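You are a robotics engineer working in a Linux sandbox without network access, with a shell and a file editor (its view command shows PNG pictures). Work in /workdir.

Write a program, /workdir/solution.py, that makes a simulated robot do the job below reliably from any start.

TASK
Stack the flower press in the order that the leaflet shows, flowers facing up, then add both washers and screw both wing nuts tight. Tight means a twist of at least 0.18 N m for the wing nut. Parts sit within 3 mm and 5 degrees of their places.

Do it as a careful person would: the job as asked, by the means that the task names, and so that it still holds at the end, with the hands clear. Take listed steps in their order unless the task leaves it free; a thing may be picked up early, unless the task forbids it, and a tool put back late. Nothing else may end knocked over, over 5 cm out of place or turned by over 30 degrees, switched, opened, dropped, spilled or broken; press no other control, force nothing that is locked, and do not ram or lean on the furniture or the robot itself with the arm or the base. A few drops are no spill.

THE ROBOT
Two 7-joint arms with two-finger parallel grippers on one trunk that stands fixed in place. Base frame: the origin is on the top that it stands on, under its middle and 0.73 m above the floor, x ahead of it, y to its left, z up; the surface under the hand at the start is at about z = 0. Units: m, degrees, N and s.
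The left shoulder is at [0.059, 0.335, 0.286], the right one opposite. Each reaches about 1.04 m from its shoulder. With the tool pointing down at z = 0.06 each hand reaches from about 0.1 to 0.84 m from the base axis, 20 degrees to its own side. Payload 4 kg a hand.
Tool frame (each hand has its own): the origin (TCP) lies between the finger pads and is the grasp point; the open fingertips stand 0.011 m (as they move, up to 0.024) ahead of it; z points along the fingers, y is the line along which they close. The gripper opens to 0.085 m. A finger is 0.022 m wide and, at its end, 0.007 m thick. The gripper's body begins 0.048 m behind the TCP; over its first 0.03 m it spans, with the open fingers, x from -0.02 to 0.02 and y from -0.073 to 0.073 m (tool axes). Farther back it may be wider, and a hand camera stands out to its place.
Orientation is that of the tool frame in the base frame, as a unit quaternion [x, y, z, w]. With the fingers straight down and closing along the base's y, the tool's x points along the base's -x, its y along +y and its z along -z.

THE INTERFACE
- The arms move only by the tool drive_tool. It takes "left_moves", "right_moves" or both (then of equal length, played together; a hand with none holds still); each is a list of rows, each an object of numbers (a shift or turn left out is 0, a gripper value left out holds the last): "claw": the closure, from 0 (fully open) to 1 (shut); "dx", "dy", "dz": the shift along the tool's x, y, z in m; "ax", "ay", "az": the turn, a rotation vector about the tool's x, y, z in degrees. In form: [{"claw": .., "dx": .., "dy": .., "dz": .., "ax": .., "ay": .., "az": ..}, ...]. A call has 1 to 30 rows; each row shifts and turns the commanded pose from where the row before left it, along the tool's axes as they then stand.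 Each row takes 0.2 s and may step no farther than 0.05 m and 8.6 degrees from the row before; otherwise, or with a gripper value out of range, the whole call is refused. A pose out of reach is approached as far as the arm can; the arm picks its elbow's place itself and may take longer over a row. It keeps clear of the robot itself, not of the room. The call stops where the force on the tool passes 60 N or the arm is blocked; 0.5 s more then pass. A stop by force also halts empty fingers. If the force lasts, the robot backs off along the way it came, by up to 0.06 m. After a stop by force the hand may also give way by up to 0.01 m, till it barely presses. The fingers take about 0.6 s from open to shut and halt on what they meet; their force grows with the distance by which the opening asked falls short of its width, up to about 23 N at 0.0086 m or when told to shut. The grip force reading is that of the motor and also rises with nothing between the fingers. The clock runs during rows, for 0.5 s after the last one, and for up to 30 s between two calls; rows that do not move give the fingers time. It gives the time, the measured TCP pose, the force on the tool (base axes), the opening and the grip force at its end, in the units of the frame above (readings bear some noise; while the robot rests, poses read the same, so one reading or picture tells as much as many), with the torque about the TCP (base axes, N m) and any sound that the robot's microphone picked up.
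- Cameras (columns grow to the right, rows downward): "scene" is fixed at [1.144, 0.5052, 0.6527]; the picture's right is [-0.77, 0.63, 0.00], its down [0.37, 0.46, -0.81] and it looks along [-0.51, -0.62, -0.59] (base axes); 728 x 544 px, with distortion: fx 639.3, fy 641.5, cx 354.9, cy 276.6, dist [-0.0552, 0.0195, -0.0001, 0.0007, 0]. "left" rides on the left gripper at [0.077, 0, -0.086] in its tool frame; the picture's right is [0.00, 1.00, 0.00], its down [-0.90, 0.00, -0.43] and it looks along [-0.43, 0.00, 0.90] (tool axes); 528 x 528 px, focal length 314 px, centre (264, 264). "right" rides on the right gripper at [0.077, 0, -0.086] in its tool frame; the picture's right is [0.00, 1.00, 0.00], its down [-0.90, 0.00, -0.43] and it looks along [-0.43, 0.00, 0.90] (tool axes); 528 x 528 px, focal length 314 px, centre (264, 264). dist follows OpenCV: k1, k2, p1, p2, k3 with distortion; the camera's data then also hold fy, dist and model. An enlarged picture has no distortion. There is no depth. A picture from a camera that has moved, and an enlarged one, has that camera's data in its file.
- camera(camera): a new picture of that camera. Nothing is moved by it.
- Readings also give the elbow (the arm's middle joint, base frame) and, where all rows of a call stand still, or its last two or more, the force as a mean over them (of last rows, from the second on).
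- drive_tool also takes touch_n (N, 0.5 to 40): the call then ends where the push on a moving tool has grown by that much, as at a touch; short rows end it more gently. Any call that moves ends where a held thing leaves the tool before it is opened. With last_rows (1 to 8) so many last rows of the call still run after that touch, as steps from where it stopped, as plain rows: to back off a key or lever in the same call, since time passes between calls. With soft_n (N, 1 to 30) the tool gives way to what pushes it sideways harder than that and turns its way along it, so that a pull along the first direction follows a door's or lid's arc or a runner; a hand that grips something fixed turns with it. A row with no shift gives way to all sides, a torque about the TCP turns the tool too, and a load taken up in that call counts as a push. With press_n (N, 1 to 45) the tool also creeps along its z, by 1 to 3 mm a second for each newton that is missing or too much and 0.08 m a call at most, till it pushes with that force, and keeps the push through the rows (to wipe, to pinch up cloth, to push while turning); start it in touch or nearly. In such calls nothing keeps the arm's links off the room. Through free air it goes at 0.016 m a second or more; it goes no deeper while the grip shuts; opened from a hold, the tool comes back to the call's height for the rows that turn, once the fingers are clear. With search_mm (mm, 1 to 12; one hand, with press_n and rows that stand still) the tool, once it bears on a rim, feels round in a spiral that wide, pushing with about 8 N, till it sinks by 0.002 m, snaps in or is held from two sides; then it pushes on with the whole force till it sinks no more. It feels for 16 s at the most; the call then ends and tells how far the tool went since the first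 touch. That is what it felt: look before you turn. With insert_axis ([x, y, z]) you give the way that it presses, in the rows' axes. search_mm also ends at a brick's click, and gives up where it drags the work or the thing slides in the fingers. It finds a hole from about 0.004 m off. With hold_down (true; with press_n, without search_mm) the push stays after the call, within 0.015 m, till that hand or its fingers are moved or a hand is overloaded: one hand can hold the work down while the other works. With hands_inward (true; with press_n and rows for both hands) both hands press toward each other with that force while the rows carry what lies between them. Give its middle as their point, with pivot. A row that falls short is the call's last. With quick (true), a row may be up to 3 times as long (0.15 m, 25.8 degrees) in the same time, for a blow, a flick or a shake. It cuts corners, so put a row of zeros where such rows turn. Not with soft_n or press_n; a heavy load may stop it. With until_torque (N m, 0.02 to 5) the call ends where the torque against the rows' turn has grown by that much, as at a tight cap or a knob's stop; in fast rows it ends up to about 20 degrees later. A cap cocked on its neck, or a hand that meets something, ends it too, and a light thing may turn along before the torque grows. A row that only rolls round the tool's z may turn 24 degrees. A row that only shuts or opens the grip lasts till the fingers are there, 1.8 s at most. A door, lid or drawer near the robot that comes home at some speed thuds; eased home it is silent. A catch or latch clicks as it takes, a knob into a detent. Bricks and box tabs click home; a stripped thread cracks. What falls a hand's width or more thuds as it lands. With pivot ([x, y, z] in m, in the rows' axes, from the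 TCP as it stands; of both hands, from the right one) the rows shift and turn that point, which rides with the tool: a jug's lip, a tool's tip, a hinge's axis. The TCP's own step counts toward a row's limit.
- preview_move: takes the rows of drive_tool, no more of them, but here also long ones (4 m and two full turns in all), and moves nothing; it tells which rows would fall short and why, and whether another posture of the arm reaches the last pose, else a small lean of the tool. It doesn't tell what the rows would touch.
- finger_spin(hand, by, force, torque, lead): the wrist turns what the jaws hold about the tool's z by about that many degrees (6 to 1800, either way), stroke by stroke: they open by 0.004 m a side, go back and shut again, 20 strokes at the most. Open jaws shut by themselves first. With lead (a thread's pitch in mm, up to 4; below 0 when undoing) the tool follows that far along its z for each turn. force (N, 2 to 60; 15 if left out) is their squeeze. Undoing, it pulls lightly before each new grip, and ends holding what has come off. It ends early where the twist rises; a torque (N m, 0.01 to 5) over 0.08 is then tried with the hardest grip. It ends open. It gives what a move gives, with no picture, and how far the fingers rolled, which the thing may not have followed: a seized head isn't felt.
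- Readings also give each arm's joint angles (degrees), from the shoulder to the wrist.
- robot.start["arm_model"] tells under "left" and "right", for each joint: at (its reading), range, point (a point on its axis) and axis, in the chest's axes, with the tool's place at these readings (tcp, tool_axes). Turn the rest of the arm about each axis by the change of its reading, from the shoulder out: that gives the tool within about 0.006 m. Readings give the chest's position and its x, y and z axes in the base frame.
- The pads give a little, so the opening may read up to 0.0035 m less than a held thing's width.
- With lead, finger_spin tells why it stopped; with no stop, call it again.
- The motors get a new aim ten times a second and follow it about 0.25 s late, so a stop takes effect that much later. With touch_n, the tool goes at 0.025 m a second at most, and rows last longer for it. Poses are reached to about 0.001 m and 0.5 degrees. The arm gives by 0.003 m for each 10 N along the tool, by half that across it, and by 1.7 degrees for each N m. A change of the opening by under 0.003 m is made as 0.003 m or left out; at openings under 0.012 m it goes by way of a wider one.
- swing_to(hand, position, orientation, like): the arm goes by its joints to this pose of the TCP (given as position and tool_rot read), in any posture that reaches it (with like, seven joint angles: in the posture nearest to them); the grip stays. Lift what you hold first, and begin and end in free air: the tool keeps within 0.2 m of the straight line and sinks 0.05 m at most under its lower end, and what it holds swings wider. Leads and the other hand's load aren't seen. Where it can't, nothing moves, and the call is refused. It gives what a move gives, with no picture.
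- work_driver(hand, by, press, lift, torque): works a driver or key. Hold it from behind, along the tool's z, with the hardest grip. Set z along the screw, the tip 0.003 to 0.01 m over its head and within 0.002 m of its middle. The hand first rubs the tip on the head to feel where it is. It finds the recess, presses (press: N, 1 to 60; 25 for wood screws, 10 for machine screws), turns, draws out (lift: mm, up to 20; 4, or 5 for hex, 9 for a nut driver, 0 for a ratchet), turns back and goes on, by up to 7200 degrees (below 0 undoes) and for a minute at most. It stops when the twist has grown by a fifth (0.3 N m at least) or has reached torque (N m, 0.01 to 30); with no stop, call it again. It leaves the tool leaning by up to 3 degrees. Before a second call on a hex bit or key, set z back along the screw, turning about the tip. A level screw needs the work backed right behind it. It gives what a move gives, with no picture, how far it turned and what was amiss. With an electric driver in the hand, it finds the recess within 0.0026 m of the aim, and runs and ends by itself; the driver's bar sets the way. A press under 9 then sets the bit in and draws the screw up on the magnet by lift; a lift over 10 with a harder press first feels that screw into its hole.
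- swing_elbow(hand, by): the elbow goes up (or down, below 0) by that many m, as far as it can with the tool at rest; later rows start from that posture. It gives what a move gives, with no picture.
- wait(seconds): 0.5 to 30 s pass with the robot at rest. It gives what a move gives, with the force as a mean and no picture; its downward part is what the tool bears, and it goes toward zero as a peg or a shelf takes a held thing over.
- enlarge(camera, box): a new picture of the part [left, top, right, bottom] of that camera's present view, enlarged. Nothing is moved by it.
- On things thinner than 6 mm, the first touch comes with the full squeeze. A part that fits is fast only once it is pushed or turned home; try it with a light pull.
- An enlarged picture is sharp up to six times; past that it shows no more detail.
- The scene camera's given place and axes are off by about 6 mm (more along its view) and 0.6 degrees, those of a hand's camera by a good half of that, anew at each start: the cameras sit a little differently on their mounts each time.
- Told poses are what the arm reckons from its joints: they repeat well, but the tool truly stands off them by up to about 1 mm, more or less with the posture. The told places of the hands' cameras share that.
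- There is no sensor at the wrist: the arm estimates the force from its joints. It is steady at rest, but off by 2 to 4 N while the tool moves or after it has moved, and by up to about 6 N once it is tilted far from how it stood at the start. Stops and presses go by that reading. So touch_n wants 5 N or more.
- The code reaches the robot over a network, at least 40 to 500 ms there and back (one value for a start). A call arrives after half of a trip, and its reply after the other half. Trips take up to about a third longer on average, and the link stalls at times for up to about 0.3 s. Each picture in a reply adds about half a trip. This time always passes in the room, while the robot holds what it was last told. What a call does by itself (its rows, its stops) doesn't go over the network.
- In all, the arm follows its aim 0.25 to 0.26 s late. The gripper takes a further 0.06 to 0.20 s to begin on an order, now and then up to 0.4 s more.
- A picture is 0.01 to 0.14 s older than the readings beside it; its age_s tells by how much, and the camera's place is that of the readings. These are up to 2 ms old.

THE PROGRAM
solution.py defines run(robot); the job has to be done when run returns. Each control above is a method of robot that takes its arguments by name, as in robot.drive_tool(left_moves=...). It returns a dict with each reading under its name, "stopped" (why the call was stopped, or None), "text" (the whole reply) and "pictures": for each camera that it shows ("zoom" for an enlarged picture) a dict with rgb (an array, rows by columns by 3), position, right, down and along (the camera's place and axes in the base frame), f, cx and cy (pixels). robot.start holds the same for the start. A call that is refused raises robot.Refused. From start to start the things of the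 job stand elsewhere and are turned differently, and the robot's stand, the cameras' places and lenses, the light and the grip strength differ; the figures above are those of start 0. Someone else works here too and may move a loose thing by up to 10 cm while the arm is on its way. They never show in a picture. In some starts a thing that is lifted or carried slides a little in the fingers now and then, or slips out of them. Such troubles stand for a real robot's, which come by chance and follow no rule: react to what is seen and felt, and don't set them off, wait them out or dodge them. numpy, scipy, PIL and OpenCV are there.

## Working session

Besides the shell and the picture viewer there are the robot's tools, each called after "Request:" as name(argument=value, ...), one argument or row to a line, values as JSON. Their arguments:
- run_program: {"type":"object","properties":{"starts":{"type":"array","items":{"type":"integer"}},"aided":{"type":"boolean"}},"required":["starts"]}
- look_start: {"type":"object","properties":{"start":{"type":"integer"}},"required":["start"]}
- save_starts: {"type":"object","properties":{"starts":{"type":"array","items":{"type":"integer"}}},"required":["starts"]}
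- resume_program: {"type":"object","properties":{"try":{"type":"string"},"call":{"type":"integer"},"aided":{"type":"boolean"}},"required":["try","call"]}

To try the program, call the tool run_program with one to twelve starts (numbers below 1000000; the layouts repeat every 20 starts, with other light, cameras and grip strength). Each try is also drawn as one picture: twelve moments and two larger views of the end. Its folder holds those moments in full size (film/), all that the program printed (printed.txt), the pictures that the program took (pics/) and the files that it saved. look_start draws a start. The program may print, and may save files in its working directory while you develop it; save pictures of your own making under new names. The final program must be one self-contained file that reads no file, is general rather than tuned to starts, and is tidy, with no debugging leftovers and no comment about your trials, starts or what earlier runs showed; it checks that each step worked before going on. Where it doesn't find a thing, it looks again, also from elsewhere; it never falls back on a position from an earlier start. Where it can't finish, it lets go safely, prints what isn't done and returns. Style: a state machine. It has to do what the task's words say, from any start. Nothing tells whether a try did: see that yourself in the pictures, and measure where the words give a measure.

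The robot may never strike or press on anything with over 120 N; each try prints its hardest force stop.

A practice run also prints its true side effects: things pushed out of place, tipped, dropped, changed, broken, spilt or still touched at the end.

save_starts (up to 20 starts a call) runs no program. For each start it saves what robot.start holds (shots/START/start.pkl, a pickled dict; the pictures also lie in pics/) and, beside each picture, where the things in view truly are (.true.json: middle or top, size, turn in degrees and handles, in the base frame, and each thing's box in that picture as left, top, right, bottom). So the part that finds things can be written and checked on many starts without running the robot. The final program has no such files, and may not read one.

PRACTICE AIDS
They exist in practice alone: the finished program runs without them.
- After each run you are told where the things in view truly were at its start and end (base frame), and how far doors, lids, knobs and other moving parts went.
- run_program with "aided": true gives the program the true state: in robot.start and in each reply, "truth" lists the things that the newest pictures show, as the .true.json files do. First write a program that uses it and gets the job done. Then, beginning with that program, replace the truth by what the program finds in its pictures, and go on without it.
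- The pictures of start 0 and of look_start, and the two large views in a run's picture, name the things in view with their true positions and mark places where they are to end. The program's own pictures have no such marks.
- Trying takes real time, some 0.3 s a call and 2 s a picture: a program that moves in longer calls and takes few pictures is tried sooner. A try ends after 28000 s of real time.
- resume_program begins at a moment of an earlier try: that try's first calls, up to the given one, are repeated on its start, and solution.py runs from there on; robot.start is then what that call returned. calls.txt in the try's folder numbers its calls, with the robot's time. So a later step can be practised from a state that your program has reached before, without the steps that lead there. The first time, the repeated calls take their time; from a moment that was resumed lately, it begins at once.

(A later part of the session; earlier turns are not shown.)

Request:
run_program(
  starts=[1001,1010,1012,1014,1019,1020,1022,1033],
)

```text
start 1001: the program ran to its end; ended at 1190 s after 784 calls; force stops 0; side effects: none; picture: runs/050_start1001/film.png
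truly, at the start (base frame, m): press base middle [0.548, 0.053, 0.041], turned 135.0 degrees; cardboard spacer middle [0.829, -0.048, 0.017], turned 133.0 degrees; fern blotter middle [0.387, 0.274, 0.016], turned 136.0 degrees; cardboard spacer middle [0.327, 0.214, 0.017], turned 134.0 degrees; poppy blotter middle [0.769, -0.108, 0.016], turned 133.0 degrees; cardboard spacer middle [0.709, -0.168, 0.017], turned 136.0 degrees; marigold blotter middle [0.267, 0.154, 0.016], turned 134.0 degrees; cardboard spacer middle [0.447, 0.334, 0.017], turned 133.0 degrees; lavender blotter middle [0.649, -0.228, 0.016], turned 136.0 degrees; cardboard spacer middle [0.638, 0.143, 0.017], turned 134.0 degrees; press lid middle [0.46, -0.015, 0.021], turned 135.0 degrees; washer middle [0.686, 0.0, 0.016], turned 135.0 degrees; washer middle [0.495, 0.191, 0.016], turned 135.0 degrees; wing nut middle [0.579, -0.119, 0.015], turned 120.0 degrees; wing nut middle [0.432, 0.098, 0.015], turned 96.0 degrees; yellow t-shirt middle [0.754, -0.444, 0.033], its own corners (two of the hem, then the upper outer ends) [[0.709, -0.466, 0.001], [0.758, -0.423, 0.001], [0.802, -0.371, 0.001], [0.736, -0.517, 0.001]], the middle of its top edge [0.782, -0.411, 0.04], 18% lying open
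truly, at the end (base frame, m): press base middle [0.545, 0.051, 0.041], turned 130.0 degrees; cardboard spacer middle [0.545, 0.051, 0.049], turned 130.0 degrees; fern blotter middle [0.546, 0.051, 0.027], turned 131.0 degrees; cardboard spacer middle [0.546, 0.05, 0.03], turned 131.0 degrees; poppy blotter middle [0.545, 0.051, 0.033], turned 131.0 degrees; cardboard spacer middle [0.546, 0.051, 0.037], turned 130.0 degrees; marigold blotter middle [0.546, 0.05, 0.04], turned 130.0 degrees; cardboard spacer middle [0.545, 0.05, 0.043], turned 130.0 degrees; lavender blotter middle [0.546, 0.051, 0.046], turned 130.0 degrees; cardboard spacer middle [0.545, 0.05, 0.024], turned 131.0 degrees; press lid middle [0.545, 0.052, 0.057], turned 130.0 degrees; washer middle [0.503, 0.101, 0.064], turned 127.0 degrees; wing nut middle [0.503, 0.101, 0.074], turned 167.0 degrees; wing nut middle [0.588, 0.0, 0.074], turned -56.0 degrees
4    0.085 -104.986  -55.485]
     bear [  0.286  -1.357 -12.837] [2.1, -3.7, 22.6] [   0.55    -0.004    0.084 -104.693  -56.005]
     bear [ -0.043  -2.314 -13.865] [2.0, -3.8, 24.6] [   0.55    -0.004    0.084 -104.807  -56.118]
     bear [ -0.271  -3.152 -14.234] [3.0, -1.8, 24.2] [   0.55    -0.004    0.084 -104.764  -56.179]
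     holding r p [550.   -3.9  84.2] [-104.8  -56.2] err [ 0.3  3.2 14.2] F [3.0, -1.8, 24.2] w 0.0  
> tighten_nut ('nut', 1) t 1143.5 n 759 cpu 146
     nut on bolt [-0.306  0.179 -2.261] 175.068 0.932
     plan left [  0.499   0.099   0.122 355.068   0.   ] 0.498
     q l [24, 36, -6, 92, 4, 52, -26] swivel 4 [-0.1  1.4 -0.5] [ 0.   0.  -0.1]
     [499.1  99.   91.7] az -34 F [1.4, 5.7, -1.2] Tz 0.33 w 12.8   holder [550.3  -3.9  84.2] [3.2, -1.8, 24.2]
     [500.4 100.1  91.8] az -39 F [3.2, 4.3, 0.1] Tz 0.89 w 14.0   holder [550.5  -3.8  84.2] [4.2, -0.1, 25.2]
     [501.4 100.1  92.1] az -45 F [5.0, 5.4, 0.6] Tz 1.10 w 16.4   holder [550.1  -4.2  84.2] [3.4, -1.0, 25.8]
> check_nut ('nut', 1) t 1154.5 n 769 cpu 148
     nut on bolt [ 4.515  2.174 -0.43 ] 167.276 1.634
     q l [-36, 16, 8, 75, -2, 88, 14] swivel -2 [-1.2  1.8  0.3] [ 0.1 -0.1 -0.1]
     plan right [ 0.547  0.052  0.258 46.     0.   ] 0.662
     q r [28, 49, -29, 44, 22, 90, -2] swivel 26 [-0.4  0.7 -0.2] [-0.   0.1 -0.3]
     press [0.546 0.052 0.063] 130.041
     STEP DONE 15 job776.pkl
> revisit_press ('nut', -1) t 1169.7 n 776 cpu 150
     plan right [  0.588   0.001   0.122 140.      0.   ] 0.664
     q r [14, 59, -46, 58, 40, 76, 87] swivel 40 [-0.9  0.1  0.6] [-0.   0.  -0.1]
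> screw_nut ('nut', -1) t 1173.8 n 777 cpu 150
     nut on bolt [-0.264 -0.464 -0.166] 124.32 1.354
     eased -5.721 {1: 37.23508164103944, -1: -6.407212158856197}
     STEP DONE 16 job778.pkl
> revisit_press ('nut', 1) t 1173.8 n 778 cpu 152
     plan right [  0.503   0.102   0.122 160.      0.   ] 0.695
     q r [25, 60, -48, 60, 41, 76, 93] swivel 42 [-1.4 -1.1  0.2] [-0.   0.1 -0.1]
> screw_nut ('nut', 1) t 1177.8 n 779 cpu 152
     plan right [  0.503   0.102   0.122 120.      0.   ] 0.69
     q r [28, 57, -41, 60, 35, 74, 56] swivel 36 [ 0.9  0.5 -0.9] [-0.   0.3 -0.3]
     nut on bolt [-0.707 -0.537 -0.349] 166.965 1.8
     eased 36.924 {1: 37.23508164103944, -1: -6.407212158856197}
     STEP DONE 17 job782.pkl
> finish  t 1182.1 n 782 cpu 156
     q r [-56, 18, -20, 74, 6, 89, 57] swivel 8 [0.8 1.2 0.1] [ 0.2 -0.2  0.1]
The press is stacked and both wing nuts are tight.

start 1010: the program ran to its end; ended at 1314 s after 811 calls; force stops 0; side effects: none; picture: runs/050_start1010/film.png
truly, at the start (base frame, m): press base middle [0.506, -0.02, 0.041], turned -63.0 degrees; cardboard spacer middle [0.758, -0.119, 0.017], turned 133.0 degrees; fern blotter middle [0.316, 0.203, 0.016], turned 136.0 degrees; cardboard spacer middle [0.256, 0.143, 0.017], turned 134.0 degrees; poppy blotter middle [0.698, -0.179, 0.016], turned 133.0 degrees; cardboard spacer middle [0.638, -0.239, 0.017], turned 136.0 degrees; marigold blotter middle [0.196, 0.083, 0.016], turned 134.0 degrees; cardboard spacer middle [0.377, 0.263, 0.017], turned 133.0 degrees; lavender blotter middle [0.578, -0.299, 0.016], turned 136.0 degrees; cardboard spacer middle [0.567, 0.072, 0.017], turned 134.0 degrees; press lid middle [0.387, -0.108, 0.021], turned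 135.0 degrees; washer middle [0.615, -0.071, 0.016], turned 135.0 degrees; washer middle [0.424, 0.12, 0.016], turned 135.0 degrees; wing nut middle [0.426, -0.065, 0.015], turned -165.0 degrees; wing nut middle [0.29, 0.019, 0.015], turned 84.0 degrees; flower press leaflet middle [0.298, -0.237, 0.133], turned 135.0 degrees
truly, at the end (base frame, m): press base middle [0.512, -0.019, 0.041], turned -67.0 degrees; cardboard spacer middle [0.513, -0.019, 0.049], turned 113.0 degrees; fern blotter middle [0.513, -0.018, 0.027], turned 113.0 degrees; cardboard spacer middle [0.513, -0.018, 0.03], turned 113.0 degrees; poppy blotter middle [0.513, -0.018, 0.033], turned 113.0 degrees; cardboard spacer middle [0.513, -0.019, 0.037], turned 113.0 degrees; marigold blotter middle [0.513, -0.019, 0.04], turned 113.0 degrees; cardboard spacer middle [0.512, -0.019, 0.043], turned 113.0 degrees; lavender blotter middle [0.513, -0.019, 0.046], turned 113.0 degrees; cardboard spacer middle [0.512, -0.019, 0.024], turned 113.0 degrees; press lid middle [0.513, -0.019, 0.057], turned 113.0 degrees; washer middle [0.538, -0.08, 0.064], turned 134.0 degrees; washer middle [0.487, 0.042, 0.064], turned 103.0 degrees; wing nut middle [0.538, -0.079, 0.074], turned 53.0 degrees; wing nut middle [0.487, 0.042, 0.074], turned 46.0 degrees
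p l p [494.4 -65.   85.4] [-149.9  -50. ] err [-0.2 -0.4  7.1] F [-0.9, 0.5, 1.3] w 0.0 stopped in row 1 (left hand): the force on the tool changed by as much as was asked; the c 
     bear [-0.073 -0.293 -7.828] [-4.8, 3.1, 14.2] [   0.494   -0.065    0.085 -149.603  -50.433]
     bear [ -0.746   0.169 -12.569] [-5.3, 4.2, 22.2] [   0.494   -0.065    0.085 -149.515  -50.767]
     bear [ -1.588   0.72  -13.887] [-5.0, 3.1, 24.0] [   0.494   -0.065    0.085 -149.562  -50.74 ]
     bear [ -2.329   1.2   -14.423] [-3.2, 2.6, 23.5] [   0.494   -0.065    0.085 -149.595  -50.861]
     holding l p [494.4 -65.1  85. ] [-149.6  -50.9] err [ 2.3 -1.2 14.4] F [-3.2, 2.6, 23.5] w 0.0  
> tighten_nut ('nut', 1) t 1267.1 n 788 cpu 151
     nut on bolt [ 0.274 -0.758 -1.829] 50.788 1.285
     plan right [ 0.482  0.04   0.122 50.788  0.   ] -0.958
     q r [31, 46, -19, 76, 16, 61, -2] swivel 16 [ 0.2  0.5 -0.4] [ 0.1 -0.1  0.1]
     [484.1  41.   92.4] az 22 F [1.8, 1.4, -0.1] Tz 0.47 w 13.2   holder [494.9 -65.2  85.1] [-1.6, 2.4, 22.9]
     [485.5  40.8  92.8] az 16 F [4.8, 0.2, -0.4] Tz 1.00 w 15.2   holder [494.5 -65.5  85.1] [-3.2, 1.7, 24.7]
> check_nut ('nut', 1) t 1277.8 n 797 cpu 152
     nut on bolt [ 5.583  1.476 -0.48 ] 45.877 1.498
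     q r [-14, 19, 42, 76, -12, 90, 4] swivel -16 [-1.7 -0.4 -1.1] [-0.2 -0.   0.1]
     plan left [   0.516   -0.018    0.258 -134.       0.   ] 0.696
     q l [43, 38, 11, 61, -7, 81, 101] swivel -6 [ 0.6  0.4 -0.1] [ 0.2 -0.1 -0.1]
     press [ 0.513 -0.019  0.062] 113.159
     STEP DONE 15 job804.pkl
> revisit_press ('nut', -1) t 1293.1 n 804 cpu 154
     plan left [ 0.539 -0.08   0.122 20.     0.   ] 0.658
     q l [58, 57, 43, 59, -36, 76, -41] swivel -34 [-0.   0.4 -0.2] [-0.   0.2 -0.1]
> screw_nut ('nut', -1) t 1298.7 n 805 cpu 154
     nut on bolt [-1.52   0.428 -0.69 ] 53.222 1.982
     eased -59.937 {1: -67.28292165579788, -1: -59.44366880004886}
     STEP DONE 16 job806.pkl
> revisit_press ('nut', 1) t 1298.7 n 806 cpu 155
     plan left [ 0.485  0.042  0.122 20.     0.   ] 0.695
     q l [60, 44, 44, 89, -33, 61, -27] swivel -30 [ 0.6  0.9 -0.5] [-0.   0.2 -0.2]
> screw_nut ('nut', 1) t 1301.9 n 807 cpu 155
     nut on bolt [ 1.194  0.229 -0.597] 45.53 1.815
     eased -67.629 {1: -67.28292165579788, -1: -59.44366880004886}
     STEP DONE 17 job808.pkl
> finish  t 1301.9 n 808 cpu 156
     q l [-1, 23, 66, 78, -21, 92, 4] swivel -30 [-1.  -1.6 -0.3] [ 0.  -0.3 -0.1]
The press is stacked and both wing nuts are tight.

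start 1012: the program ran to its end; ended at 1208 s after 753 calls; force stops 0; side effects: none; picture: runs/050_start1012/film.png
truly, at the start (base frame, m): press base middle [0.477, 0.053, 0.041], turned 135.0 degrees; cardboard spacer middle [0.758, -0.048, 0.017], turned 133.0 degrees; fern blotter middle [0.316, 0.274, 0.016], turned 136.0 degrees; cardboard spacer middle [0.256, 0.214, 0.017], turned 134.0 degrees; poppy blotter middle [0.698, -0.108, 0.016], turned 133.0 degrees; cardboard spacer middle [0.638, -0.168, 0.017], turned 136.0 degrees; marigold blotter middle [0.196, 0.154, 0.016], turned 134.0 degrees; cardboard spacer middle [0.377, 0.334, 0.017], turned 133.0 degrees; lavender blotter middle [0.578, -0.228, 0.016], turned 136.0 degrees; cardboard spacer middle [0.567, 0.143, 0.017], turned 134.0 degrees; press lid middle [0.387, -0.037, 0.021], turned 135.0 degrees; washer middle [0.615, 0.0, 0.016], turned 135.0 degrees; washer middle [0.424, 0.191, 0.016], turned 135.0 degrees; wing nut middle [0.442, -0.014, 0.015], turned 87.0 degrees; wing nut middle [0.315, 0.091, 0.015], turned -142.0 degrees; flower press leaflet middle [0.303, -0.188, 0.133], turned 138.0 degrees
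truly, at the end (base frame, m): press base middle [0.478, 0.054, 0.041], turned 133.0 degrees; cardboard spacer middle [0.479, 0.054, 0.049], turned 133.0 degrees; fern blotter middle [0.477, 0.053, 0.027], turned 133.0 degrees; cardboard spacer middle [0.477, 0.054, 0.03], turned 133.0 degrees; poppy blotter middle [0.478, 0.054, 0.034], turned 133.0 degrees; cardboard spacer middle [0.478, 0.054, 0.037], turned 133.0 degrees; marigold blotter middle [0.478, 0.053, 0.04], turned 133.0 degrees; cardboard spacer middle [0.478, 0.053, 0.043], turned 133.0 degrees; lavender blotter middle [0.478, 0.055, 0.046], turned 133.0 degrees; cardboard spacer middle [0.478, 0.053, 0.024], turned 132.0 degrees; press lid middle [0.478, 0.054, 0.057], turned 133.0 degrees; washer middle [0.433, 0.102, 0.064], turned 123.0 degrees; washer middle [0.523, 0.005, 0.064], turned 129.0 degrees; wing nut middle [0.522, 0.006, 0.074], turned 129.0 degrees; wing nut middle [0.433, 0.103, 0.074], turned 15.0 degrees
23.213  0.   ] 0.699
     q l [10, 34, -32, 103, 23, 50, -76] swivel 20 [-0.1  0.1 -0.2] [ 0.2 -0.   0.2]
     stop r p [491.   -2.3  83.4] [-89.9 -60.1] err [ 0.5 -0.7  7.6] F [2.0, -1.0, 1.1] w 0.0 stopped in row 1 (right hand): the force on the tool changed by as much as was asked; the  
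     bear [ 0.681 -0.209 -7.713] [0.3, -4.6, 14.6] [  0.491  -0.002   0.083 -90.122 -60.385]
     bear [  0.581  -0.816 -12.125] [1.5, -3.9, 22.2] [  0.491  -0.002   0.083 -89.885 -61.038]
     holding r p [490.6  -2.4  82.9] [-89.9 -61. ] err [-0.6  0.8 12.1] F [1.5, -3.9, 22.2] w 0.0  
> tighten_nut ('nut', 1) t 1168.8 n 731 cpu 133
     nut on bolt [ 0.231  0.012 -1.301] 23.679 0.442
     plan left [ 0.43   0.1    0.122 23.679  0.   ] 0.7
     q l [10, 34, -32, 103, 23, 50, -76] swivel 20 [-0.3  0.  -0.6] [ 0.1 -0.1  0.2]
     [429.1  99.9  92.6] az -6 F [0.2, -0.2, -0.1] Tz 0.16 w 12.5   holder [490.6  -2.1  82.9] [1.6, -3.3, 22.1]
     [431.3 101.3  92.5] az -11 F [2.8, 0.4, 0.6] Tz 0.87 w 13.7   holder [490.9  -1.9  82.7] [1.3, -3.4, 22.5]
     [432.4 102.3  92.6] az -16 F [3.4, 2.2, 1.1] Tz 0.96 w 16.0   holder [491.   -1.7  82.8] [1.3, -3.1, 22.3]
> check_nut ('nut', 1) t 1180.1 n 741 cpu 134
     nut on bolt [ 3.517  3.003 -0.548] 14.321 1.206
     q l [-56, 18, -22, 74, 7, 89, -46] swivel 12 [-0.3  3.9 -1.8] [0.4 0.2 0.1]
     plan right [ 0.48   0.056  0.258 46.     0.   ] 0.666
     q r [27, 42, -35, 60, 23, 84, -11] swivel 26 [ 0.2 -0.3  0.1] [-0.2  0.2  0.3]
     press [0.477 0.053 0.063] 133.06
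     STEP DONE 15 job747.pkl
> revisit_press ('nut', -1) t 1192.0 n 747 cpu 136
     plan right [  0.522   0.005   0.122 160.      0.   ] 0.663
     q r [10, 58, -57, 73, 48, 74, 93] swivel 48 [0.5 0.1 0.4] [ 0.1 -0.1 -0.1]
> screw_nut ('nut', -1) t 1196.6 n 748 cpu 136
     nut on bolt [ 0.255  1.2   -0.344] 129.904 1.92
     eased -3.156 {1: -118.73913093082642, -1: -3.589281607134751}
     STEP DONE 16 job749.pkl
> revisit_press ('nut', 1) t 1196.6 n 749 cpu 138
     plan right [  0.433   0.103   0.122 160.      0.   ] 0.686
     q r [24, 58, -56, 73, 48, 74, 80] swivel 46 [0.2 0.2 0.8] [ 0.3 -0.3  0.2]
> screw_nut ('nut', 1) t 1199.8 n 750 cpu 138
     nut on bolt [ 0.51   0.084 -0.366] 14.692 1.686
     eased -118.369 {1: -118.73913093082642, -1: -3.589281607134751}
     STEP DONE 17 job751.pkl
> finish  t 1199.8 n 751 cpu 139
     q r [-72, 22, -48, 74, 17, 90, 77] swivel 22 [ 0.8 -3.  -1.9] [-0.1 -0.3  0.2]
The press is stacked and both wing nuts are tight.

start 1014: the program ran to its end; ended at 1371 s after 838 calls; force stops 0; side effects: none; picture: runs/050_start1014/film.png
truly, at the start (base frame, m): press base middle [0.477, -0.018, 0.041], turned 135.0 degrees; cardboard spacer middle [0.758, -0.119, 0.017], turned 133.0 degrees; fern blotter middle [0.316, 0.203, 0.016], turned 136.0 degrees; cardboard spacer middle [0.256, 0.143, 0.017], turned 134.0 degrees; poppy blotter middle [0.698, -0.179, 0.016], turned 133.0 degrees; cardboard spacer middle [0.638, -0.239, 0.017], turned 136.0 degrees; marigold blotter middle [0.196, 0.083, 0.016], turned 134.0 degrees; cardboard spacer middle [0.377, 0.263, 0.017], turned 133.0 degrees; lavender blotter middle [0.578, -0.299, 0.016], turned 136.0 degrees; cardboard spacer middle [0.567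, 0.072, 0.017], turned 134.0 degrees; press lid middle [0.387, -0.108, 0.021], turned 135.0 degrees; washer middle [0.615, -0.071, 0.016], turned 135.0 degrees; washer middle [0.424, 0.12, 0.016], turned 135.0 degrees; wing nut middle [0.554, -0.102, 0.015], turned -99.0 degrees; wing nut middle [0.298, 0.0, 0.015], turned 134.0 degrees; flower press leaflet middle [0.237, -0.192, 0.133], turned 133.0 degrees
truly, at the end (base frame, m): press base middle [0.486, -0.01, 0.041], turned 133.0 degrees; cardboard spacer middle [0.487, -0.01, 0.049], turned 133.0 degrees; fern blotter middle [0.486, -0.01, 0.027], turned 133.0 degrees; cardboard spacer middle [0.487, -0.009, 0.03], turned 133.0 degrees; poppy blotter middle [0.487, -0.01, 0.033], turned 133.0 degrees; cardboard spacer middle [0.486, -0.009, 0.037], turned 133.0 degrees; marigold blotter middle [0.487, -0.01, 0.04], turned 133.0 degrees; cardboard spacer middle [0.487, -0.01, 0.043], turned 133.0 degrees; lavender blotter middle [0.487, -0.01, 0.046], turned 133.0 degrees; cardboard spacer middle [0.486, -0.01, 0.024], turned 133.0 degrees; press lid middle [0.487, -0.009, 0.057], turned 133.0 degrees; washer middle [0.442, 0.038, 0.064], turned 132.0 degrees; washer middle [0.531, -0.058, 0.064], turned 105.0 degrees; wing nut middle [0.531, -0.058, 0.074], turned -88.0 degrees; wing nut middle [0.441, 0.038, 0.074], turned 163.0 degrees
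48.096   0.   ] 0.511
     q l [7, 46, -52, 94, 41, 61, -60] swivel 38 [ 0.1 -0.2 -0.2] [ 0.1  0.2 -0.1]
     stop r p [498.5 -65.2  85.2] [-90.4 -55. ] err [-0.2 -0.6  8. ] F [0.0, 0.2, 0.4] w 0.0 stopped in row 1 (right hand): the force on the tool changed by as much as was asked; the  
     bear [ 0.209  0.003 -7.688] [-2.9, -3.5, 15.7] [  0.498  -0.065   0.085 -90.185 -55.559]
     bear [ -0.4    -0.877 -12.239] [-3.9, -4.9, 23.3] [  0.498  -0.065   0.085 -90.042 -55.921]
     bear [ -1.109  -1.809 -13.417] [-1.6, -1.3, 26.3] [  0.498  -0.066   0.085 -90.015 -56.213]
     holding r p [498.2 -65.5  84.6] [-90.  -56.2] err [ 1.1  1.8 13.4] F [-1.6, -1.3, 26.3] w 0.0  
> tighten_nut ('nut', 1) t 1335.3 n 817 cpu 137
     nut on bolt [-0.265  0.485 -1.706] 167.865 0.468
     plan left [  0.439   0.036   0.122 347.865   0.   ] 0.517
     q l [7, 46, -52, 94, 41, 61, -60] swivel 38 [ 0.3  0.4 -0.3] [ 0.1  0.2 -0.4]
     [438.9  36.4  92.3] az -41 F [0.0, 1.6, -2.7] Tz 0.66 w 13.1   holder [498.3 -65.3  84.6] [-1.3, -1.1, 26.2]
     [440.5  38.1  92.5] az -46 F [4.0, 3.1, -2.6] Tz 1.06 w 15.1   holder [498.5 -65.   84.6] [-1.1, -1.2, 26.8]
> check_nut ('nut', 1) t 1345.5 n 826 cpu 139
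     nut on bolt [ 2.854  2.108 -0.435] 163.021 1.851
     q l [-76, 23, -51, 75, 17, 90, -43] swivel 24 [-1.4 -1.   0. ] [ 0.1 -0.   0.1]
     plan right [ 0.488 -0.009  0.258 46.     0.   ] 0.666
     q r [23, 35, -25, 70, 14, 78, -1] swivel 16 [-0.4  0.1 -0.3] [ 0.1  0.1 -0.1]
     press [ 0.488 -0.009  0.064] 133.161
     STEP DONE 15 job832.pkl
> revisit_press ('nut', -1) t 1356.9 n 832 cpu 141
     plan right [  0.534  -0.057   0.122 140.      0.   ] 0.651
     q r [7, 50, -45, 79, 36, 66, 84] swivel 34 [0.7 0.8 0.4] [ 0.1  0.3 -0.5]
> screw_nut ('nut', -1) t 1361.3 n 833 cpu 141
     nut on bolt [-1.908 -1.036 -0.387] 92.514 2.227
     eased -40.647 {1: 29.86014660072908, -1: -41.04469198942799}
     STEP DONE 16 job834.pkl
> revisit_press ('nut', 1) t 1361.3 n 834 cpu 143
     plan right [  0.441   0.038   0.122 160.      0.   ] 0.695
     q r [18, 50, -49, 83, 40, 65, 86] swivel 38 [ 0.3  0.4 -0.2] [-0.1 -0.2 -0.1]
> screw_nut ('nut', 1) t 1364.0 n 835 cpu 143
     nut on bolt [-0.17  -0.056 -0.049] 163.009 1.382
     eased 29.848 {1: 29.86014660072908, -1: -41.04469198942799}
     STEP DONE 17 job836.pkl
> finish  t 1364.0 n 836 cpu 144
     q r [-61, 19, -27, 75, 8, 89, 85] swivel 12 [ 1.5  0.5 -0.3] [-0.1  0.1 -0.2]
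The press is stacked and both wing nuts are tight.

start 1019: the program ran to its end; ended at 1106 s after 696 calls; force stops 0; side effects: none; picture: runs/050_start1019/film.png
truly, at the start (base frame, m): press base middle [0.407, -0.018, 0.041], turned 135.0 degrees; cardboard spacer middle [0.688, -0.119, 0.017], turned 133.0 degrees; fern blotter middle [0.246, 0.203, 0.016], turned 136.0 degrees; cardboard spacer middle [0.186, 0.143, 0.017], turned 134.0 degrees; poppy blotter middle [0.628, -0.179, 0.016], turned 133.0 degrees; cardboard spacer middle [0.567, -0.239, 0.017], turned 136.0 degrees; marigold blotter middle [0.126, 0.083, 0.016], turned 134.0 degrees; cardboard spacer middle [0.306, 0.263, 0.017], turned 133.0 degrees; lavender blotter middle [0.507, -0.299, 0.016], turned 136.0 degrees; cardboard spacer middle [0.497, 0.072, 0.017], turned 134.0 degrees; press lid middle [0.329, -0.08, 0.021], turned -32.0 degrees; washer middle [0.544, -0.071, 0.016], turned 135.0 degrees; washer middle [0.354, 0.12, 0.016], turned 135.0 degrees; wing nut middle [0.462, -0.183, 0.015], turned 168.0 degrees; wing nut middle [0.407, 0.189, 0.015], turned 16.0 degrees; flower press leaflet middle [0.197, -0.222, 0.133], turned 138.0 degrees
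truly, at the end (base frame, m): press base middle [0.404, -0.025, 0.041], turned 131.0 degrees; cardboard spacer middle [0.404, -0.025, 0.049], turned 131.0 degrees; fern blotter middle [0.404, -0.026, 0.027], turned 131.0 degrees; cardboard spacer middle [0.404, -0.025, 0.03], turned 131.0 degrees; poppy blotter middle [0.404, -0.025, 0.034], turned 131.0 degrees; cardboard spacer middle [0.405, -0.025, 0.037], turned 131.0 degrees; marigold blotter middle [0.405, -0.025, 0.04], turned 131.0 degrees; cardboard spacer middle [0.404, -0.026, 0.043], turned 131.0 degrees; lavender blotter middle [0.404, -0.026, 0.046], turned 131.0 degrees; cardboard spacer middle [0.404, -0.025, 0.024], turned 131.0 degrees; press lid middle [0.404, -0.025, 0.057], turned 131.0 degrees; washer middle [0.361, 0.024, 0.064], turned 126.0 degrees; washer middle [0.448, -0.075, 0.064], turned 124.0 degrees; wing nut middle [0.448, -0.075, 0.074], turned -81.0 degrees; wing nut middle [0.361, 0.025, 0.074], turned -28.0 degrees; yellow t-shirt middle [0.613, -0.515, 0.033], its own corners (two of the hem, then the upper outer ends) [[0.567, -0.537, 0.001], [0.617, -0.494, 0.001], [0.66, -0.442, 0.001], [0.594, -0.587, 0.001]], the middle of its top edge [0.641, -0.482, 0.04], 18% lying open
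027   0.122 158.512   0.   ] 0.464
     q r [23, 41, -44, 97, 33, 56, 80] swivel 28 [-0.9 -0.7 -1.2] [-0.1 -0.   0.2]
     stop l p [454.  -31.3  83.1] [ 30.1 -60. ] err [-0.9 -0.1  7.3] F [-0.4, 1.2, -2.5] w 0.0 stopped in row 1 (left hand): the force on the tool changed by as much as was asked; the c 
     bear [-0.173 -0.084 -7.762] [-1.8, 3.8, 12.1] [  0.454  -0.031   0.083  30.206 -60.525]
     bear [ -0.596   0.364 -12.623] [-2.7, 5.3, 20.5] [  0.454  -0.031   0.083  30.052 -60.924]
     bear [ -1.023   1.057 -13.875] [-1.3, 3.7, 21.6] [  0.454  -0.031   0.083  29.906 -60.828]
     holding l p [454.4 -31.1  82.6] [ 29.9 -60.8] err [ 1.  -1.1 13.9] F [-1.3, 3.7, 21.6] w 0.0  
> tighten_nut ('nut', 1) t 1069.3 n 673 cpu 128
     nut on bolt [ 0.324 -0.178 -1.117] 158.184 0.427
     plan right [  0.361   0.027   0.122 158.184   0.   ] 0.57
     q r [23, 41, -44, 97, 33, 55, 80] swivel 28 [-0.3 -0.6 -0.2] [-0.1 -0.  -0.4]
     [360.7  25.9  92.4] az 129 F [0.5, -0.9, 0.0] Tz 0.30 w 12.9   holder [454.5 -31.4  82.6] [-0.9, 2.9, 21.7]
     [361.   26.3  92.4] az 124 F [1.1, -0.1, 0.2] Tz 0.99 w 14.4   holder [454.7 -31.5  83. ] [-0.4, 2.7, 21.3]
> check_nut ('nut', 1) t 1079.3 n 682 cpu 130
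     nut on bolt [ 0.558 -0.234 -0.349] 152.471 1.318
     q r [-33, 17, 14, 75, -4, 89, 76] swivel -4 [ 1.6 -0.6  0.3] [ 0.2  0.1 -0.2]
     plan left [ 0.405 -0.023  0.258 46.     0.   ] 0.696
     q l [35, 28, -17, 79, 8, 73, -98] swivel 10 [ 0.7  0.2 -0.7] [-0.2 -0.2  0.2]
     press [ 0.403 -0.025  0.062] 130.657
     STEP DONE 15 job689.pkl
> revisit_press ('nut', -1) t 1093.2 n 689 cpu 132
     plan left [ 0.446 -0.075  0.122 20.     0.   ] 0.694
     q l [35, 46, -21, 77, 17, 61, -79] swivel 16 [0.2 0.4 0.7] [ 0.  -0.1  0. ]
> screw_nut ('nut', -1) t 1095.7 n 690 cpu 132
     nut on bolt [ 1.71   0.106 -0.592] 98.339 0.997
     eased -32.318 {1: 21.814229933190802, -1: -32.530481262347095}
     STEP DONE 16 job691.pkl
> revisit_press ('nut', 1) t 1095.7 n 691 cpu 133
     plan left [ 0.361  0.025  0.122 20.     0.   ] 0.665
     q l [29, 32, -24, 105, 17, 47, -81] swivel 14 [ 0.5 -0.1 -0.5] [-0.1  0.  -0.1]
> screw_nut ('nut', 1) t 1098.1 n 692 cpu 133
     nut on bolt [-0.225 -0.35  -0.567] 152.703 1.702
     eased 22.046 {1: 21.814229933190802, -1: -32.530481262347095}
     STEP DONE 17 job693.pkl
> finish  t 1098.1 n 693 cpu 134
     q l [-36, 16, 10, 76, -3, 88, -64] swivel -4 [0.1 0.6 0.1] [-0.  -0.4 -0.2]
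The press is stacked and both wing nuts are tight.

start 1020: the program ran to its end; ended at 1252 s after 727 calls; force stops 0; side effects: none; picture: runs/050_start1020/film.png
truly, at the start (base frame, m): press base middle [0.627, -0.17, 0.041], turned -98.0 degrees; cardboard spacer middle [0.752, -0.42, 0.017], turned 88.0 degrees; fern blotter middle [0.667, 0.12, 0.016], turned 91.0 degrees; cardboard spacer middle [0.582, 0.12, 0.017], turned 89.0 degrees; poppy blotter middle [0.667, -0.42, 0.016], turned 88.0 degrees; cardboard spacer middle [0.582, -0.42, 0.017], turned 91.0 degrees; marigold blotter middle [0.497, 0.12, 0.016], turned 89.0 degrees; cardboard spacer middle [0.752, 0.12, 0.017], turned 88.0 degrees; lavender blotter middle [0.497, -0.42, 0.016], turned 91.0 degrees; cardboard spacer middle [0.752, -0.15, 0.017], turned 89.0 degrees; press lid middle [0.497, -0.15, 0.021], turned 90.0 degrees; washer middle [0.685, -0.285, 0.016], turned 90.0 degrees; washer middle [0.685, -0.015, 0.016], turned 90.0 degrees; wing nut middle [0.555, -0.177, 0.015], turned -103.0 degrees; wing nut middle [0.596, -0.05, 0.015], turned 139.0 degrees; flower press leaflet middle [0.342, -0.125, 0.133], turned 89.0 degrees
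truly, at the end (base frame, m): press base middle [0.627, -0.172, 0.041], turned -101.0 degrees; cardboard spacer middle [0.627, -0.171, 0.043], turned 79.0 degrees; fern blotter middle [0.627, -0.171, 0.027], turned 79.0 degrees; cardboard spacer middle [0.627, -0.171, 0.03], turned 79.0 degrees; poppy blotter middle [0.627, -0.171, 0.034], turned 79.0 degrees; cardboard spacer middle [0.628, -0.171, 0.037], turned 78.0 degrees; marigold blotter middle [0.628, -0.172, 0.04], turned 78.0 degrees; cardboard spacer middle [0.627, -0.172, 0.049], turned 79.0 degrees; lavender blotter middle [0.627, -0.172, 0.046], turned 79.0 degrees; cardboard spacer middle [0.627, -0.171, 0.024], turned 79.0 degrees; press lid middle [0.628, -0.172, 0.057], turned 79.0 degrees; washer middle [0.64, -0.108, 0.064], turned 34.0 degrees; wing nut middle [0.614, -0.237, 0.074], turned 146.0 degrees; wing nut middle [0.64, -0.107, 0.074], turned 128.0 degrees; yellow t-shirt middle [0.419, -0.647, 0.033], its own corners (two of the hem, then the upper outer ends) [[0.372, -0.631, 0.001], [0.437, -0.635, 0.001], [0.504, -0.63, 0.001], [0.355, -0.686, 0.001]], the middle of its top edge [0.463, -0.644, 0.04], 18% lying open
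94  0.113 -7.89 ] [-5.3, 5.4, 7.6] [   0.588   -0.204    0.087 -164.731  -45.014]
     bear [ -1.16    0.832 -14.336] [-6.3, 6.2, 13.4] [   0.588   -0.204    0.086 -164.668  -45.248]
     bear [ -2.01    1.511 -18.336] [-5.8, 5.4, 18.5] [   0.588   -0.204    0.086 -164.582  -45.598]
     bear [ -2.861   2.213 -20.103] [-4.0, 3.8, 18.8] [   0.588   -0.204    0.086 -164.521  -45.579]
     bear [ -3.304   2.685 -21.558] [-4.6, 5.4, 20.9] [   0.588   -0.204    0.086 -164.477  -45.845]
     holding l p [ 588.2 -204.    86.2] [-164.5  -45.8] err [ 3.3 -2.7 21.6] F [-4.6, 5.4, 20.9] w 0.0  
> tighten_nut ('nut', 1) t 1203.6 n 704 cpu 125
     nut on bolt [ 0.236  0.403 -1.213] 134.98 0.767
     plan right [  0.636  -0.105   0.122 134.98    0.   ] 0.7
     q r [1, 61, -53, 60, 46, 78, 89] swivel 46 [ 0.6  0.  -0.1] [ 0.2  0.1 -0. ]
     [ 635.  -103.6   91.6] az 106 F [0.0, 2.6, 1.3] Tz 0.40 w 13.6   holder [ 588.5 -204.2   86.2] [-4.0, 4.9, 20.9]
     [637.7 -99.6  93. ] az 76 F [5.1, 9.5, -0.9] Tz 0.41 w 20.9   holder [ 588.9 -204.7   86. ] [-2.0, 3.2, 20.2]
> check_nut ('nut', 1) t 1215.4 n 713 cpu 127
     nut on bolt [ 4.235 -2.983 -0.297] 127.583 1.805
     q r [-33, 16, 14, 76, -4, 88, 66] swivel -4 [ 2.1 -0.6 -0.5] [ 0.2 -0.1 -0.1]
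     plan right [  0.629  -0.173   0.258 360.      0.   ] 0.635
     q l [-49, 17, -10, 75, 3, 88, 90] swivel 4 [ 0.9 -0.3  2.3] [-0.3  0.   0.1]
     q r [3, 45, -31, 54, 21, 86, -27] swivel 24 [-0.1 -0.5  1.2] [-0.3 -0.5 -0. ]
     press [ 0.629 -0.173  0.064] 78.55
     STEP DONE 15 job721.pkl
> revisit_press ('nut', -1) t 1237.2 n 721 cpu 129
     plan right [  0.616  -0.238   0.122 120.      0.   ] 0.656
     q r [-16, 56, -55, 75, 46, 71, 80] swivel 44 [-0.3  0.3 -0.5] [-0.2 -0.3 -0.3]
> screw_nut ('nut', -1) t 1242.2 n 722 cpu 129
     nut on bolt [-2.136  0.93  -0.105] 145.237 1.206
     eased 66.687 {1: 49.03220227494502, -1: 67.16922469080313}
     STEP DONE 16 job723.pkl
> revisit_press ('nut', 1) t 1242.2 n 723 cpu 130
     plan right [  0.64   -0.108   0.122 140.      0.   ] 0.695
     q r [1, 62, -55, 59, 48, 79, 94] swivel 48 [-1.3  0.1 -0.4] [-0.  -0.3 -0.1]
> screw_nut ('nut', 1) t 1244.9 n 724 cpu 130
     nut on bolt [-0.316  0.227  0.086] 128.379 0.836
     eased 49.829 {1: 49.03220227494502, -1: 67.16922469080313}
     STEP DONE 17 job725.pkl
> finish  t 1244.9 n 725 cpu 131
     q r [-77, 23, -54, 75, 19, 90, 76] swivel 26 [-0.6 -1.1  1.4] [-0.2  0.2  0. ]
The press is stacked and both wing nuts are tight.

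start 1022: the program ran to its end; ended at 1159 s after 744 calls; force stops 0; side effects: none; picture: runs/050_start1022/film.png
truly, at the start (base frame, m): press base middle [0.417, -0.176, 0.041], turned -165.0 degrees; cardboard spacer middle [0.603, -0.37, 0.017], turned 88.0 degrees; fern blotter middle [0.517, 0.17, 0.016], turned 92.0 degrees; cardboard spacer middle [0.433, 0.17, 0.017], turned 89.0 degrees; poppy blotter middle [0.518, -0.37, 0.016], turned 88.0 degrees; cardboard spacer middle [0.433, -0.37, 0.017], turned 91.0 degrees; marigold blotter middle [0.348, 0.17, 0.016], turned 89.0 degrees; cardboard spacer middle [0.602, 0.17, 0.017], turned 88.0 degrees; lavender blotter middle [0.348, -0.37, 0.016], turned 92.0 degrees; cardboard spacer middle [0.603, -0.1, 0.017], turned 89.0 degrees; press lid middle [0.356, -0.349, 0.024], turned -96.0 degrees; washer middle [0.535, -0.235, 0.016], turned 90.0 degrees; washer middle [0.535, 0.035, 0.016], turned 90.0 degrees; wing nut middle [0.48, -0.254, 0.015], turned -24.0 degrees; wing nut middle [0.473, 0.0, 0.015], turned 45.0 degrees; blue project board middle [0.475, -0.1, 0.008], turned 90.0 degrees
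truly, at the end (base frame, m): press base middle [0.418, -0.177, 0.041], turned -166.0 degrees; cardboard spacer middle [0.419, -0.176, 0.037], turned 14.0 degrees; fern blotter middle [0.418, -0.176, 0.027], turned 14.0 degrees; cardboard spacer middle [0.419, -0.176, 0.03], turned 14.0 degrees; poppy blotter middle [0.418, -0.176, 0.034], turned 14.0 degrees; cardboard spacer middle [0.419, -0.177, 0.049], turned -166.0 degrees; marigold blotter middle [0.419, -0.176, 0.04], turned 14.0 degrees; cardboard spacer middle [0.419, -0.176, 0.043], turned 14.0 degrees; lavender blotter middle [0.419, -0.176, 0.046], turned 14.0 degrees; cardboard spacer middle [0.418, -0.178, 0.024], turned -166.0 degrees; press lid middle [0.419, -0.176, 0.057], turned 14.0 degrees; washer middle [0.483, -0.16, 0.064], turned 93.0 degrees; washer middle [0.354, -0.193, 0.064], turned 75.0 degrees; wing nut middle [0.354, -0.193, 0.074], turned -78.0 degrees; wing nut middle [0.482, -0.161, 0.074], turned -179.0 degrees; yellow t-shirt middle [0.269, -0.597, 0.033], its own corners (two of the hem, then the upper outer ends) [[0.222, -0.581, 0.001], [0.287, -0.585, 0.001], [0.354, -0.58, 0.001], [0.205, -0.636, 0.001]], the middle of its top edge [0.313, -0.594, 0.04], 18% lying open
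-1.8, 0.5] Tz 0.03 w 12.3   holder [ 470.  -196.4   83.1] [0.1, 0.7, 26.1]
     [ 354.5 -195.8   91.3] az -59 F [1.0, -1.0, 0.8] Tz -0.04 w 12.3   holder [ 470.  -196.4   83.1] [0.2, 0.6, 26.4]
     [ 354.5 -195.8   91.3] az -65 F [2.4, -0.1, -0.1] Tz 0.04 w 12.3   holder [ 470.  -196.4   83.1] [0.1, 0.5, 26.3]
     [ 354.5 -195.8   91.3] az -71 F [1.6, -0.3, 1.2] Tz 0.02 w 12.3   holder [ 470.  -196.4   83.1] [0.3, 0.6, 26.3]
     [ 354.5 -195.8   91.3] az -77 F [1.7, -2.1, -1.1] Tz 0.05 w 12.3   holder [ 470.  -196.4   83.1] [0.2, 0.6, 26.3]
     [ 354.4 -195.7   91.2] az -83 F [1.8, -1.6, -2.1] Tz -0.01 w 12.3   holder [ 470.  -196.4   83. ] [0.2, 0.6, 26.4]
     [ 354.4 -195.5   91.2] az -89 F [1.3, -2.6, -2.6] Tz 0.04 w 12.3   holder [ 470.  -196.4   83. ] [0.2, 0.6, 26.4]
     [ 354.4 -195.5   91.2] az -95 F [2.6, -3.2, -2.2] Tz -0.01 w 12.3   holder [ 470.  -196.4   83. ] [0.2, 0.6, 26.3]
     [ 354.4 -195.3   91.2] az -101 F [3.3, -1.1, -2.3] Tz 0.32 w 12.3   holder [ 470.  -196.4   83. ] [0.1, 0.6, 26.4]
     [ 354.5 -193.3   91.6] az -106 F [-0.6, 3.9, 1.2] Tz 0.93 w 14.1   holder [ 470.1 -196.5   83.1] [0.6, 0.9, 26.1]
> check_nut ('nut', -1) t 1128.6 n 731 cpu 139
     nut on bolt [-0.583  2.508 -0.295] 102.259 0.944
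     q l [-3, 22, 61, 77, -19, 92, 82] swivel -26 [ 2.3  0.8 -0.5] [0.2 0.1 0.2]
     plan right [  0.417  -0.176   0.258 360.      0.   ] 0.715
     q r [4, 16, -25, 99, 7, 67, -31] swivel 8 [ 0.3 -0.1 -0. ] [-0.3 -0.4  0. ]
     press [ 0.419 -0.175  0.062] 13.516
     STEP DONE 14 job738.pkl
> revisit_press ('nut', 1) t 1145.1 n 738 cpu 141
     plan right [  0.483  -0.16    0.122 140.      0.   ] 0.661
     q r [-10, 44, -52, 99, 40, 59, 84] swivel 36 [-0.3 -0.3  0. ] [ 0.2  0.1 -0.2]
> screw_nut ('nut', 1) t 1150.2 n 739 cpu 141
     nut on bolt [-0.985 -1.329 -0.318] -179.756 2.115
     eased -193.273 {1: 164.32320575398228, -1: 88.7422848088862}
     STEP DONE 15 job740.pkl
> revisit_press ('nut', -1) t 1150.2 n 740 cpu 143
     plan right [  0.354  -0.192   0.122 160.      0.   ] 0.66
     q r [-19, 34, -62, 123, 42, 48, 91] swivel 32 [ 1.1 -0.6  0.2] [-0.  -0.2  0. ]
> screw_nut ('nut', -1) t 1152.7 n 741 cpu 143
     nut on bolt [ 1.388 -0.631 -0.306] 102.477 1.889
     eased 88.961 {1: 164.32320575398228, -1: 88.7422848088862}
     STEP DONE 16 job742.pkl
> finish  t 1152.7 n 742 cpu 144
     q r [-72, 21, -44, 75, 14, 90, 80] swivel 20 [-0.3  0.2  0.6] [-0.2  0.3  0.1]
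The press is stacked and both wing nuts are tight.

start 1033: the program ran to its end; ended at 1399 s after 784 calls; force stops 0; side effects: none; picture: runs/050_start1033/film.png
truly, at the start (base frame, m): press base middle [0.442, -0.053, 0.041], turned 135.0 degrees; cardboard spacer middle [0.723, -0.154, 0.017], turned 133.0 degrees; fern blotter middle [0.281, 0.168, 0.016], turned 136.0 degrees; cardboard spacer middle [0.221, 0.108, 0.017], turned 134.0 degrees; poppy blotter middle [0.663, -0.214, 0.016], turned 133.0 degrees; cardboard spacer middle [0.603, -0.274, 0.017], turned 136.0 degrees; marigold blotter middle [0.161, 0.048, 0.016], turned 134.0 degrees; cardboard spacer middle [0.341, 0.228, 0.017], turned 133.0 degrees; lavender blotter middle [0.543, -0.334, 0.016], turned 136.0 degrees; cardboard spacer middle [0.532, 0.037, 0.017], turned 134.0 degrees; press lid middle [0.352, -0.143, 0.021], turned 135.0 degrees; washer middle [0.58, -0.106, 0.016], turned 135.0 degrees; washer middle [0.389, 0.085, 0.016], turned 135.0 degrees; wing nut middle [0.385, -0.081, 0.015], turned -35.0 degrees; wing nut middle [0.329, 0.056, 0.015], turned 16.0 degrees; flower press leaflet middle [0.268, -0.286, 0.133], turned 136.0 degrees
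truly, at the end (base frame, m): press base middle [0.444, -0.047, 0.041], turned 125.0 degrees; cardboard spacer middle [0.444, -0.047, 0.05], turned 125.0 degrees; fern blotter middle [0.444, -0.047, 0.027], turned 124.0 degrees; cardboard spacer middle [0.444, -0.046, 0.03], turned 124.0 degrees; poppy blotter middle [0.444, -0.047, 0.034], turned 125.0 degrees; cardboard spacer middle [0.444, -0.048, 0.037], turned 124.0 degrees; marigold blotter middle [0.443, -0.047, 0.04], turned 124.0 degrees; cardboard spacer middle [0.443, -0.047, 0.043], turned 125.0 degrees; lavender blotter middle [0.444, -0.047, 0.046], turned 125.0 degrees; cardboard spacer middle [0.444, -0.047, 0.024], turned 125.0 degrees; press lid middle [0.443, -0.047, 0.057], turned 125.0 degrees; washer middle [0.481, -0.102, 0.064], turned 3.0 degrees; washer middle [0.407, 0.007, 0.064], turned 127.0 degrees; wing nut middle [0.481, -0.101, 0.074], turned 138.0 degrees; wing nut middle [0.406, 0.007, 0.074], turned 87.0 degrees; yellow t-shirt middle [0.648, -0.55, 0.033], its own corners (two of the hem, then the upper outer ends) [[0.603, -0.572, 0.001], [0.652, -0.529, 0.001], [0.696, -0.478, 0.001], [0.63, -0.623, 0.001]], the middle of its top edge [0.676, -0.517, 0.04], 18% lying open
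.5 -100.4   92.2] az 89 F [4.7, -1.1, 2.1] Tz 0.05 w 13.6   holder [441.    8.8  83.4] [-0.7, 0.7, 24.2]
     [ 484.5 -100.6   92.2] az 59 F [3.7, -2.5, 0.1] Tz -0.08 w 13.6   holder [441.    8.8  83.3] [-0.8, 0.7, 24.3]
     [ 484.5 -100.7   92.1] az 29 F [2.9, -3.5, 0.2] Tz 0.00 w 13.6   holder [441.    8.8  83.3] [-0.8, 0.9, 24.2]
     [ 484.7 -100.6   91.9] az -1 F [2.2, -4.8, 0.6] Tz -0.17 w 13.6   holder [441.    8.8  83.3] [-0.8, 1.1, 24.3]
> tighten_nut ('nut', -1) t 1362.4 n 761 cpu 159
     nut on bolt [-0.289 -0.068 -1.123] 0.487 0.707
     plan right [  0.484  -0.1     0.122 180.487   0.   ] -0.231
     q r [-6, 52, -64, 93, 50, 67, 111] swivel 48 [ 0.5 -0.   0.3] [-0.   0.1  0.1]
     [ 483.7 -100.1   91.3] az 150 F [2.1, -1.3, 1.7] Tz 0.11 w 13.6   holder [441.    8.8  83.3] [-0.8, 1.0, 24.1]
     [483.7 -99.7  91.5] az 120 F [2.5, -1.0, -0.4] Tz -0.05 w 12.9   holder [441.    8.8  83.3] [-0.8, 1.0, 24.2]
     [483.8 -99.9  91.5] az 115 F [2.2, -1.2, 0.2] Tz 0.26 w 12.9   holder [441.    8.8  83.3] [-0.8, 1.0, 24.2]
     [ 482.4 -100.5   91.8] az 111 F [-1.7, -4.7, 0.7] Tz 0.86 w 13.6   holder [441.2   9.1  83.3] [-0.5, 1.6, 24.5]
> check_nut ('nut', -1) t 1374.9 n 772 cpu 160
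     nut on bolt [-2.192 -1.66  -0.4  ] 137.421 1.406
     q r [-38, 16, 7, 76, -2, 88, 84] swivel -2 [ 0.5 -0.5  0.2] [-0.1  0.  -0. ]
     plan left [ 0.443 -0.049  0.258 46.     0.   ] 1.705
     q l [28, 37, -31, 69, 18, 79, -104] swivel 22 [ 0.3  0.1 -0.1] [-0.2 -0.1 -0.1]
     press [ 0.443 -0.047  0.063] 124.881
     STEP DONE 14 job778.pkl
> revisit_press ('nut', 1) t 1385.2 n 778 cpu 162
     plan left [ 0.406  0.007  0.122 20.     0.   ] 0.689
     q l [20, 39, -37, 96, 28, 54, -87] swivel 24 [-0.4  0.1 -0.3] [-0.1 -0.   0.3]
> screw_nut ('nut', 1) t 1387.9 n 779 cpu 163
     nut on bolt [ 0.327  0.202 -0.638] 86.737 1.304
     eased -38.145 {1: -39.24667177482927, -1: 12.539893188840253}
     STEP DONE 15 job780.pkl
> revisit_press ('nut', -1) t 1387.9 n 780 cpu 164
     plan left [ 0.481 -0.101  0.122 20.     0.   ] 0.7
     q l [31, 53, -33, 65, 28, 69, -82] swivel 28 [ 0.1 -0.1 -0.5] [-0.  -0.   0.1]
> screw_nut ('nut', -1) t 1391.2 n 781 cpu 164
     nut on bolt [-0.777 -0.66  -0.68 ] 138.116 1.868
     eased 13.234 {1: -39.24667177482927, -1: 12.539893188840253}
     STEP DONE 16 job782.pkl
> finish  t 1391.2 n 782 cpu 165
     q l [-48, 17, -8, 75, 2, 88, -69] swivel 4 [-0.9  3.   0.8] [ 0.2 -0.2  0.3]
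The press is stacked and both wing nuts are tight.
```

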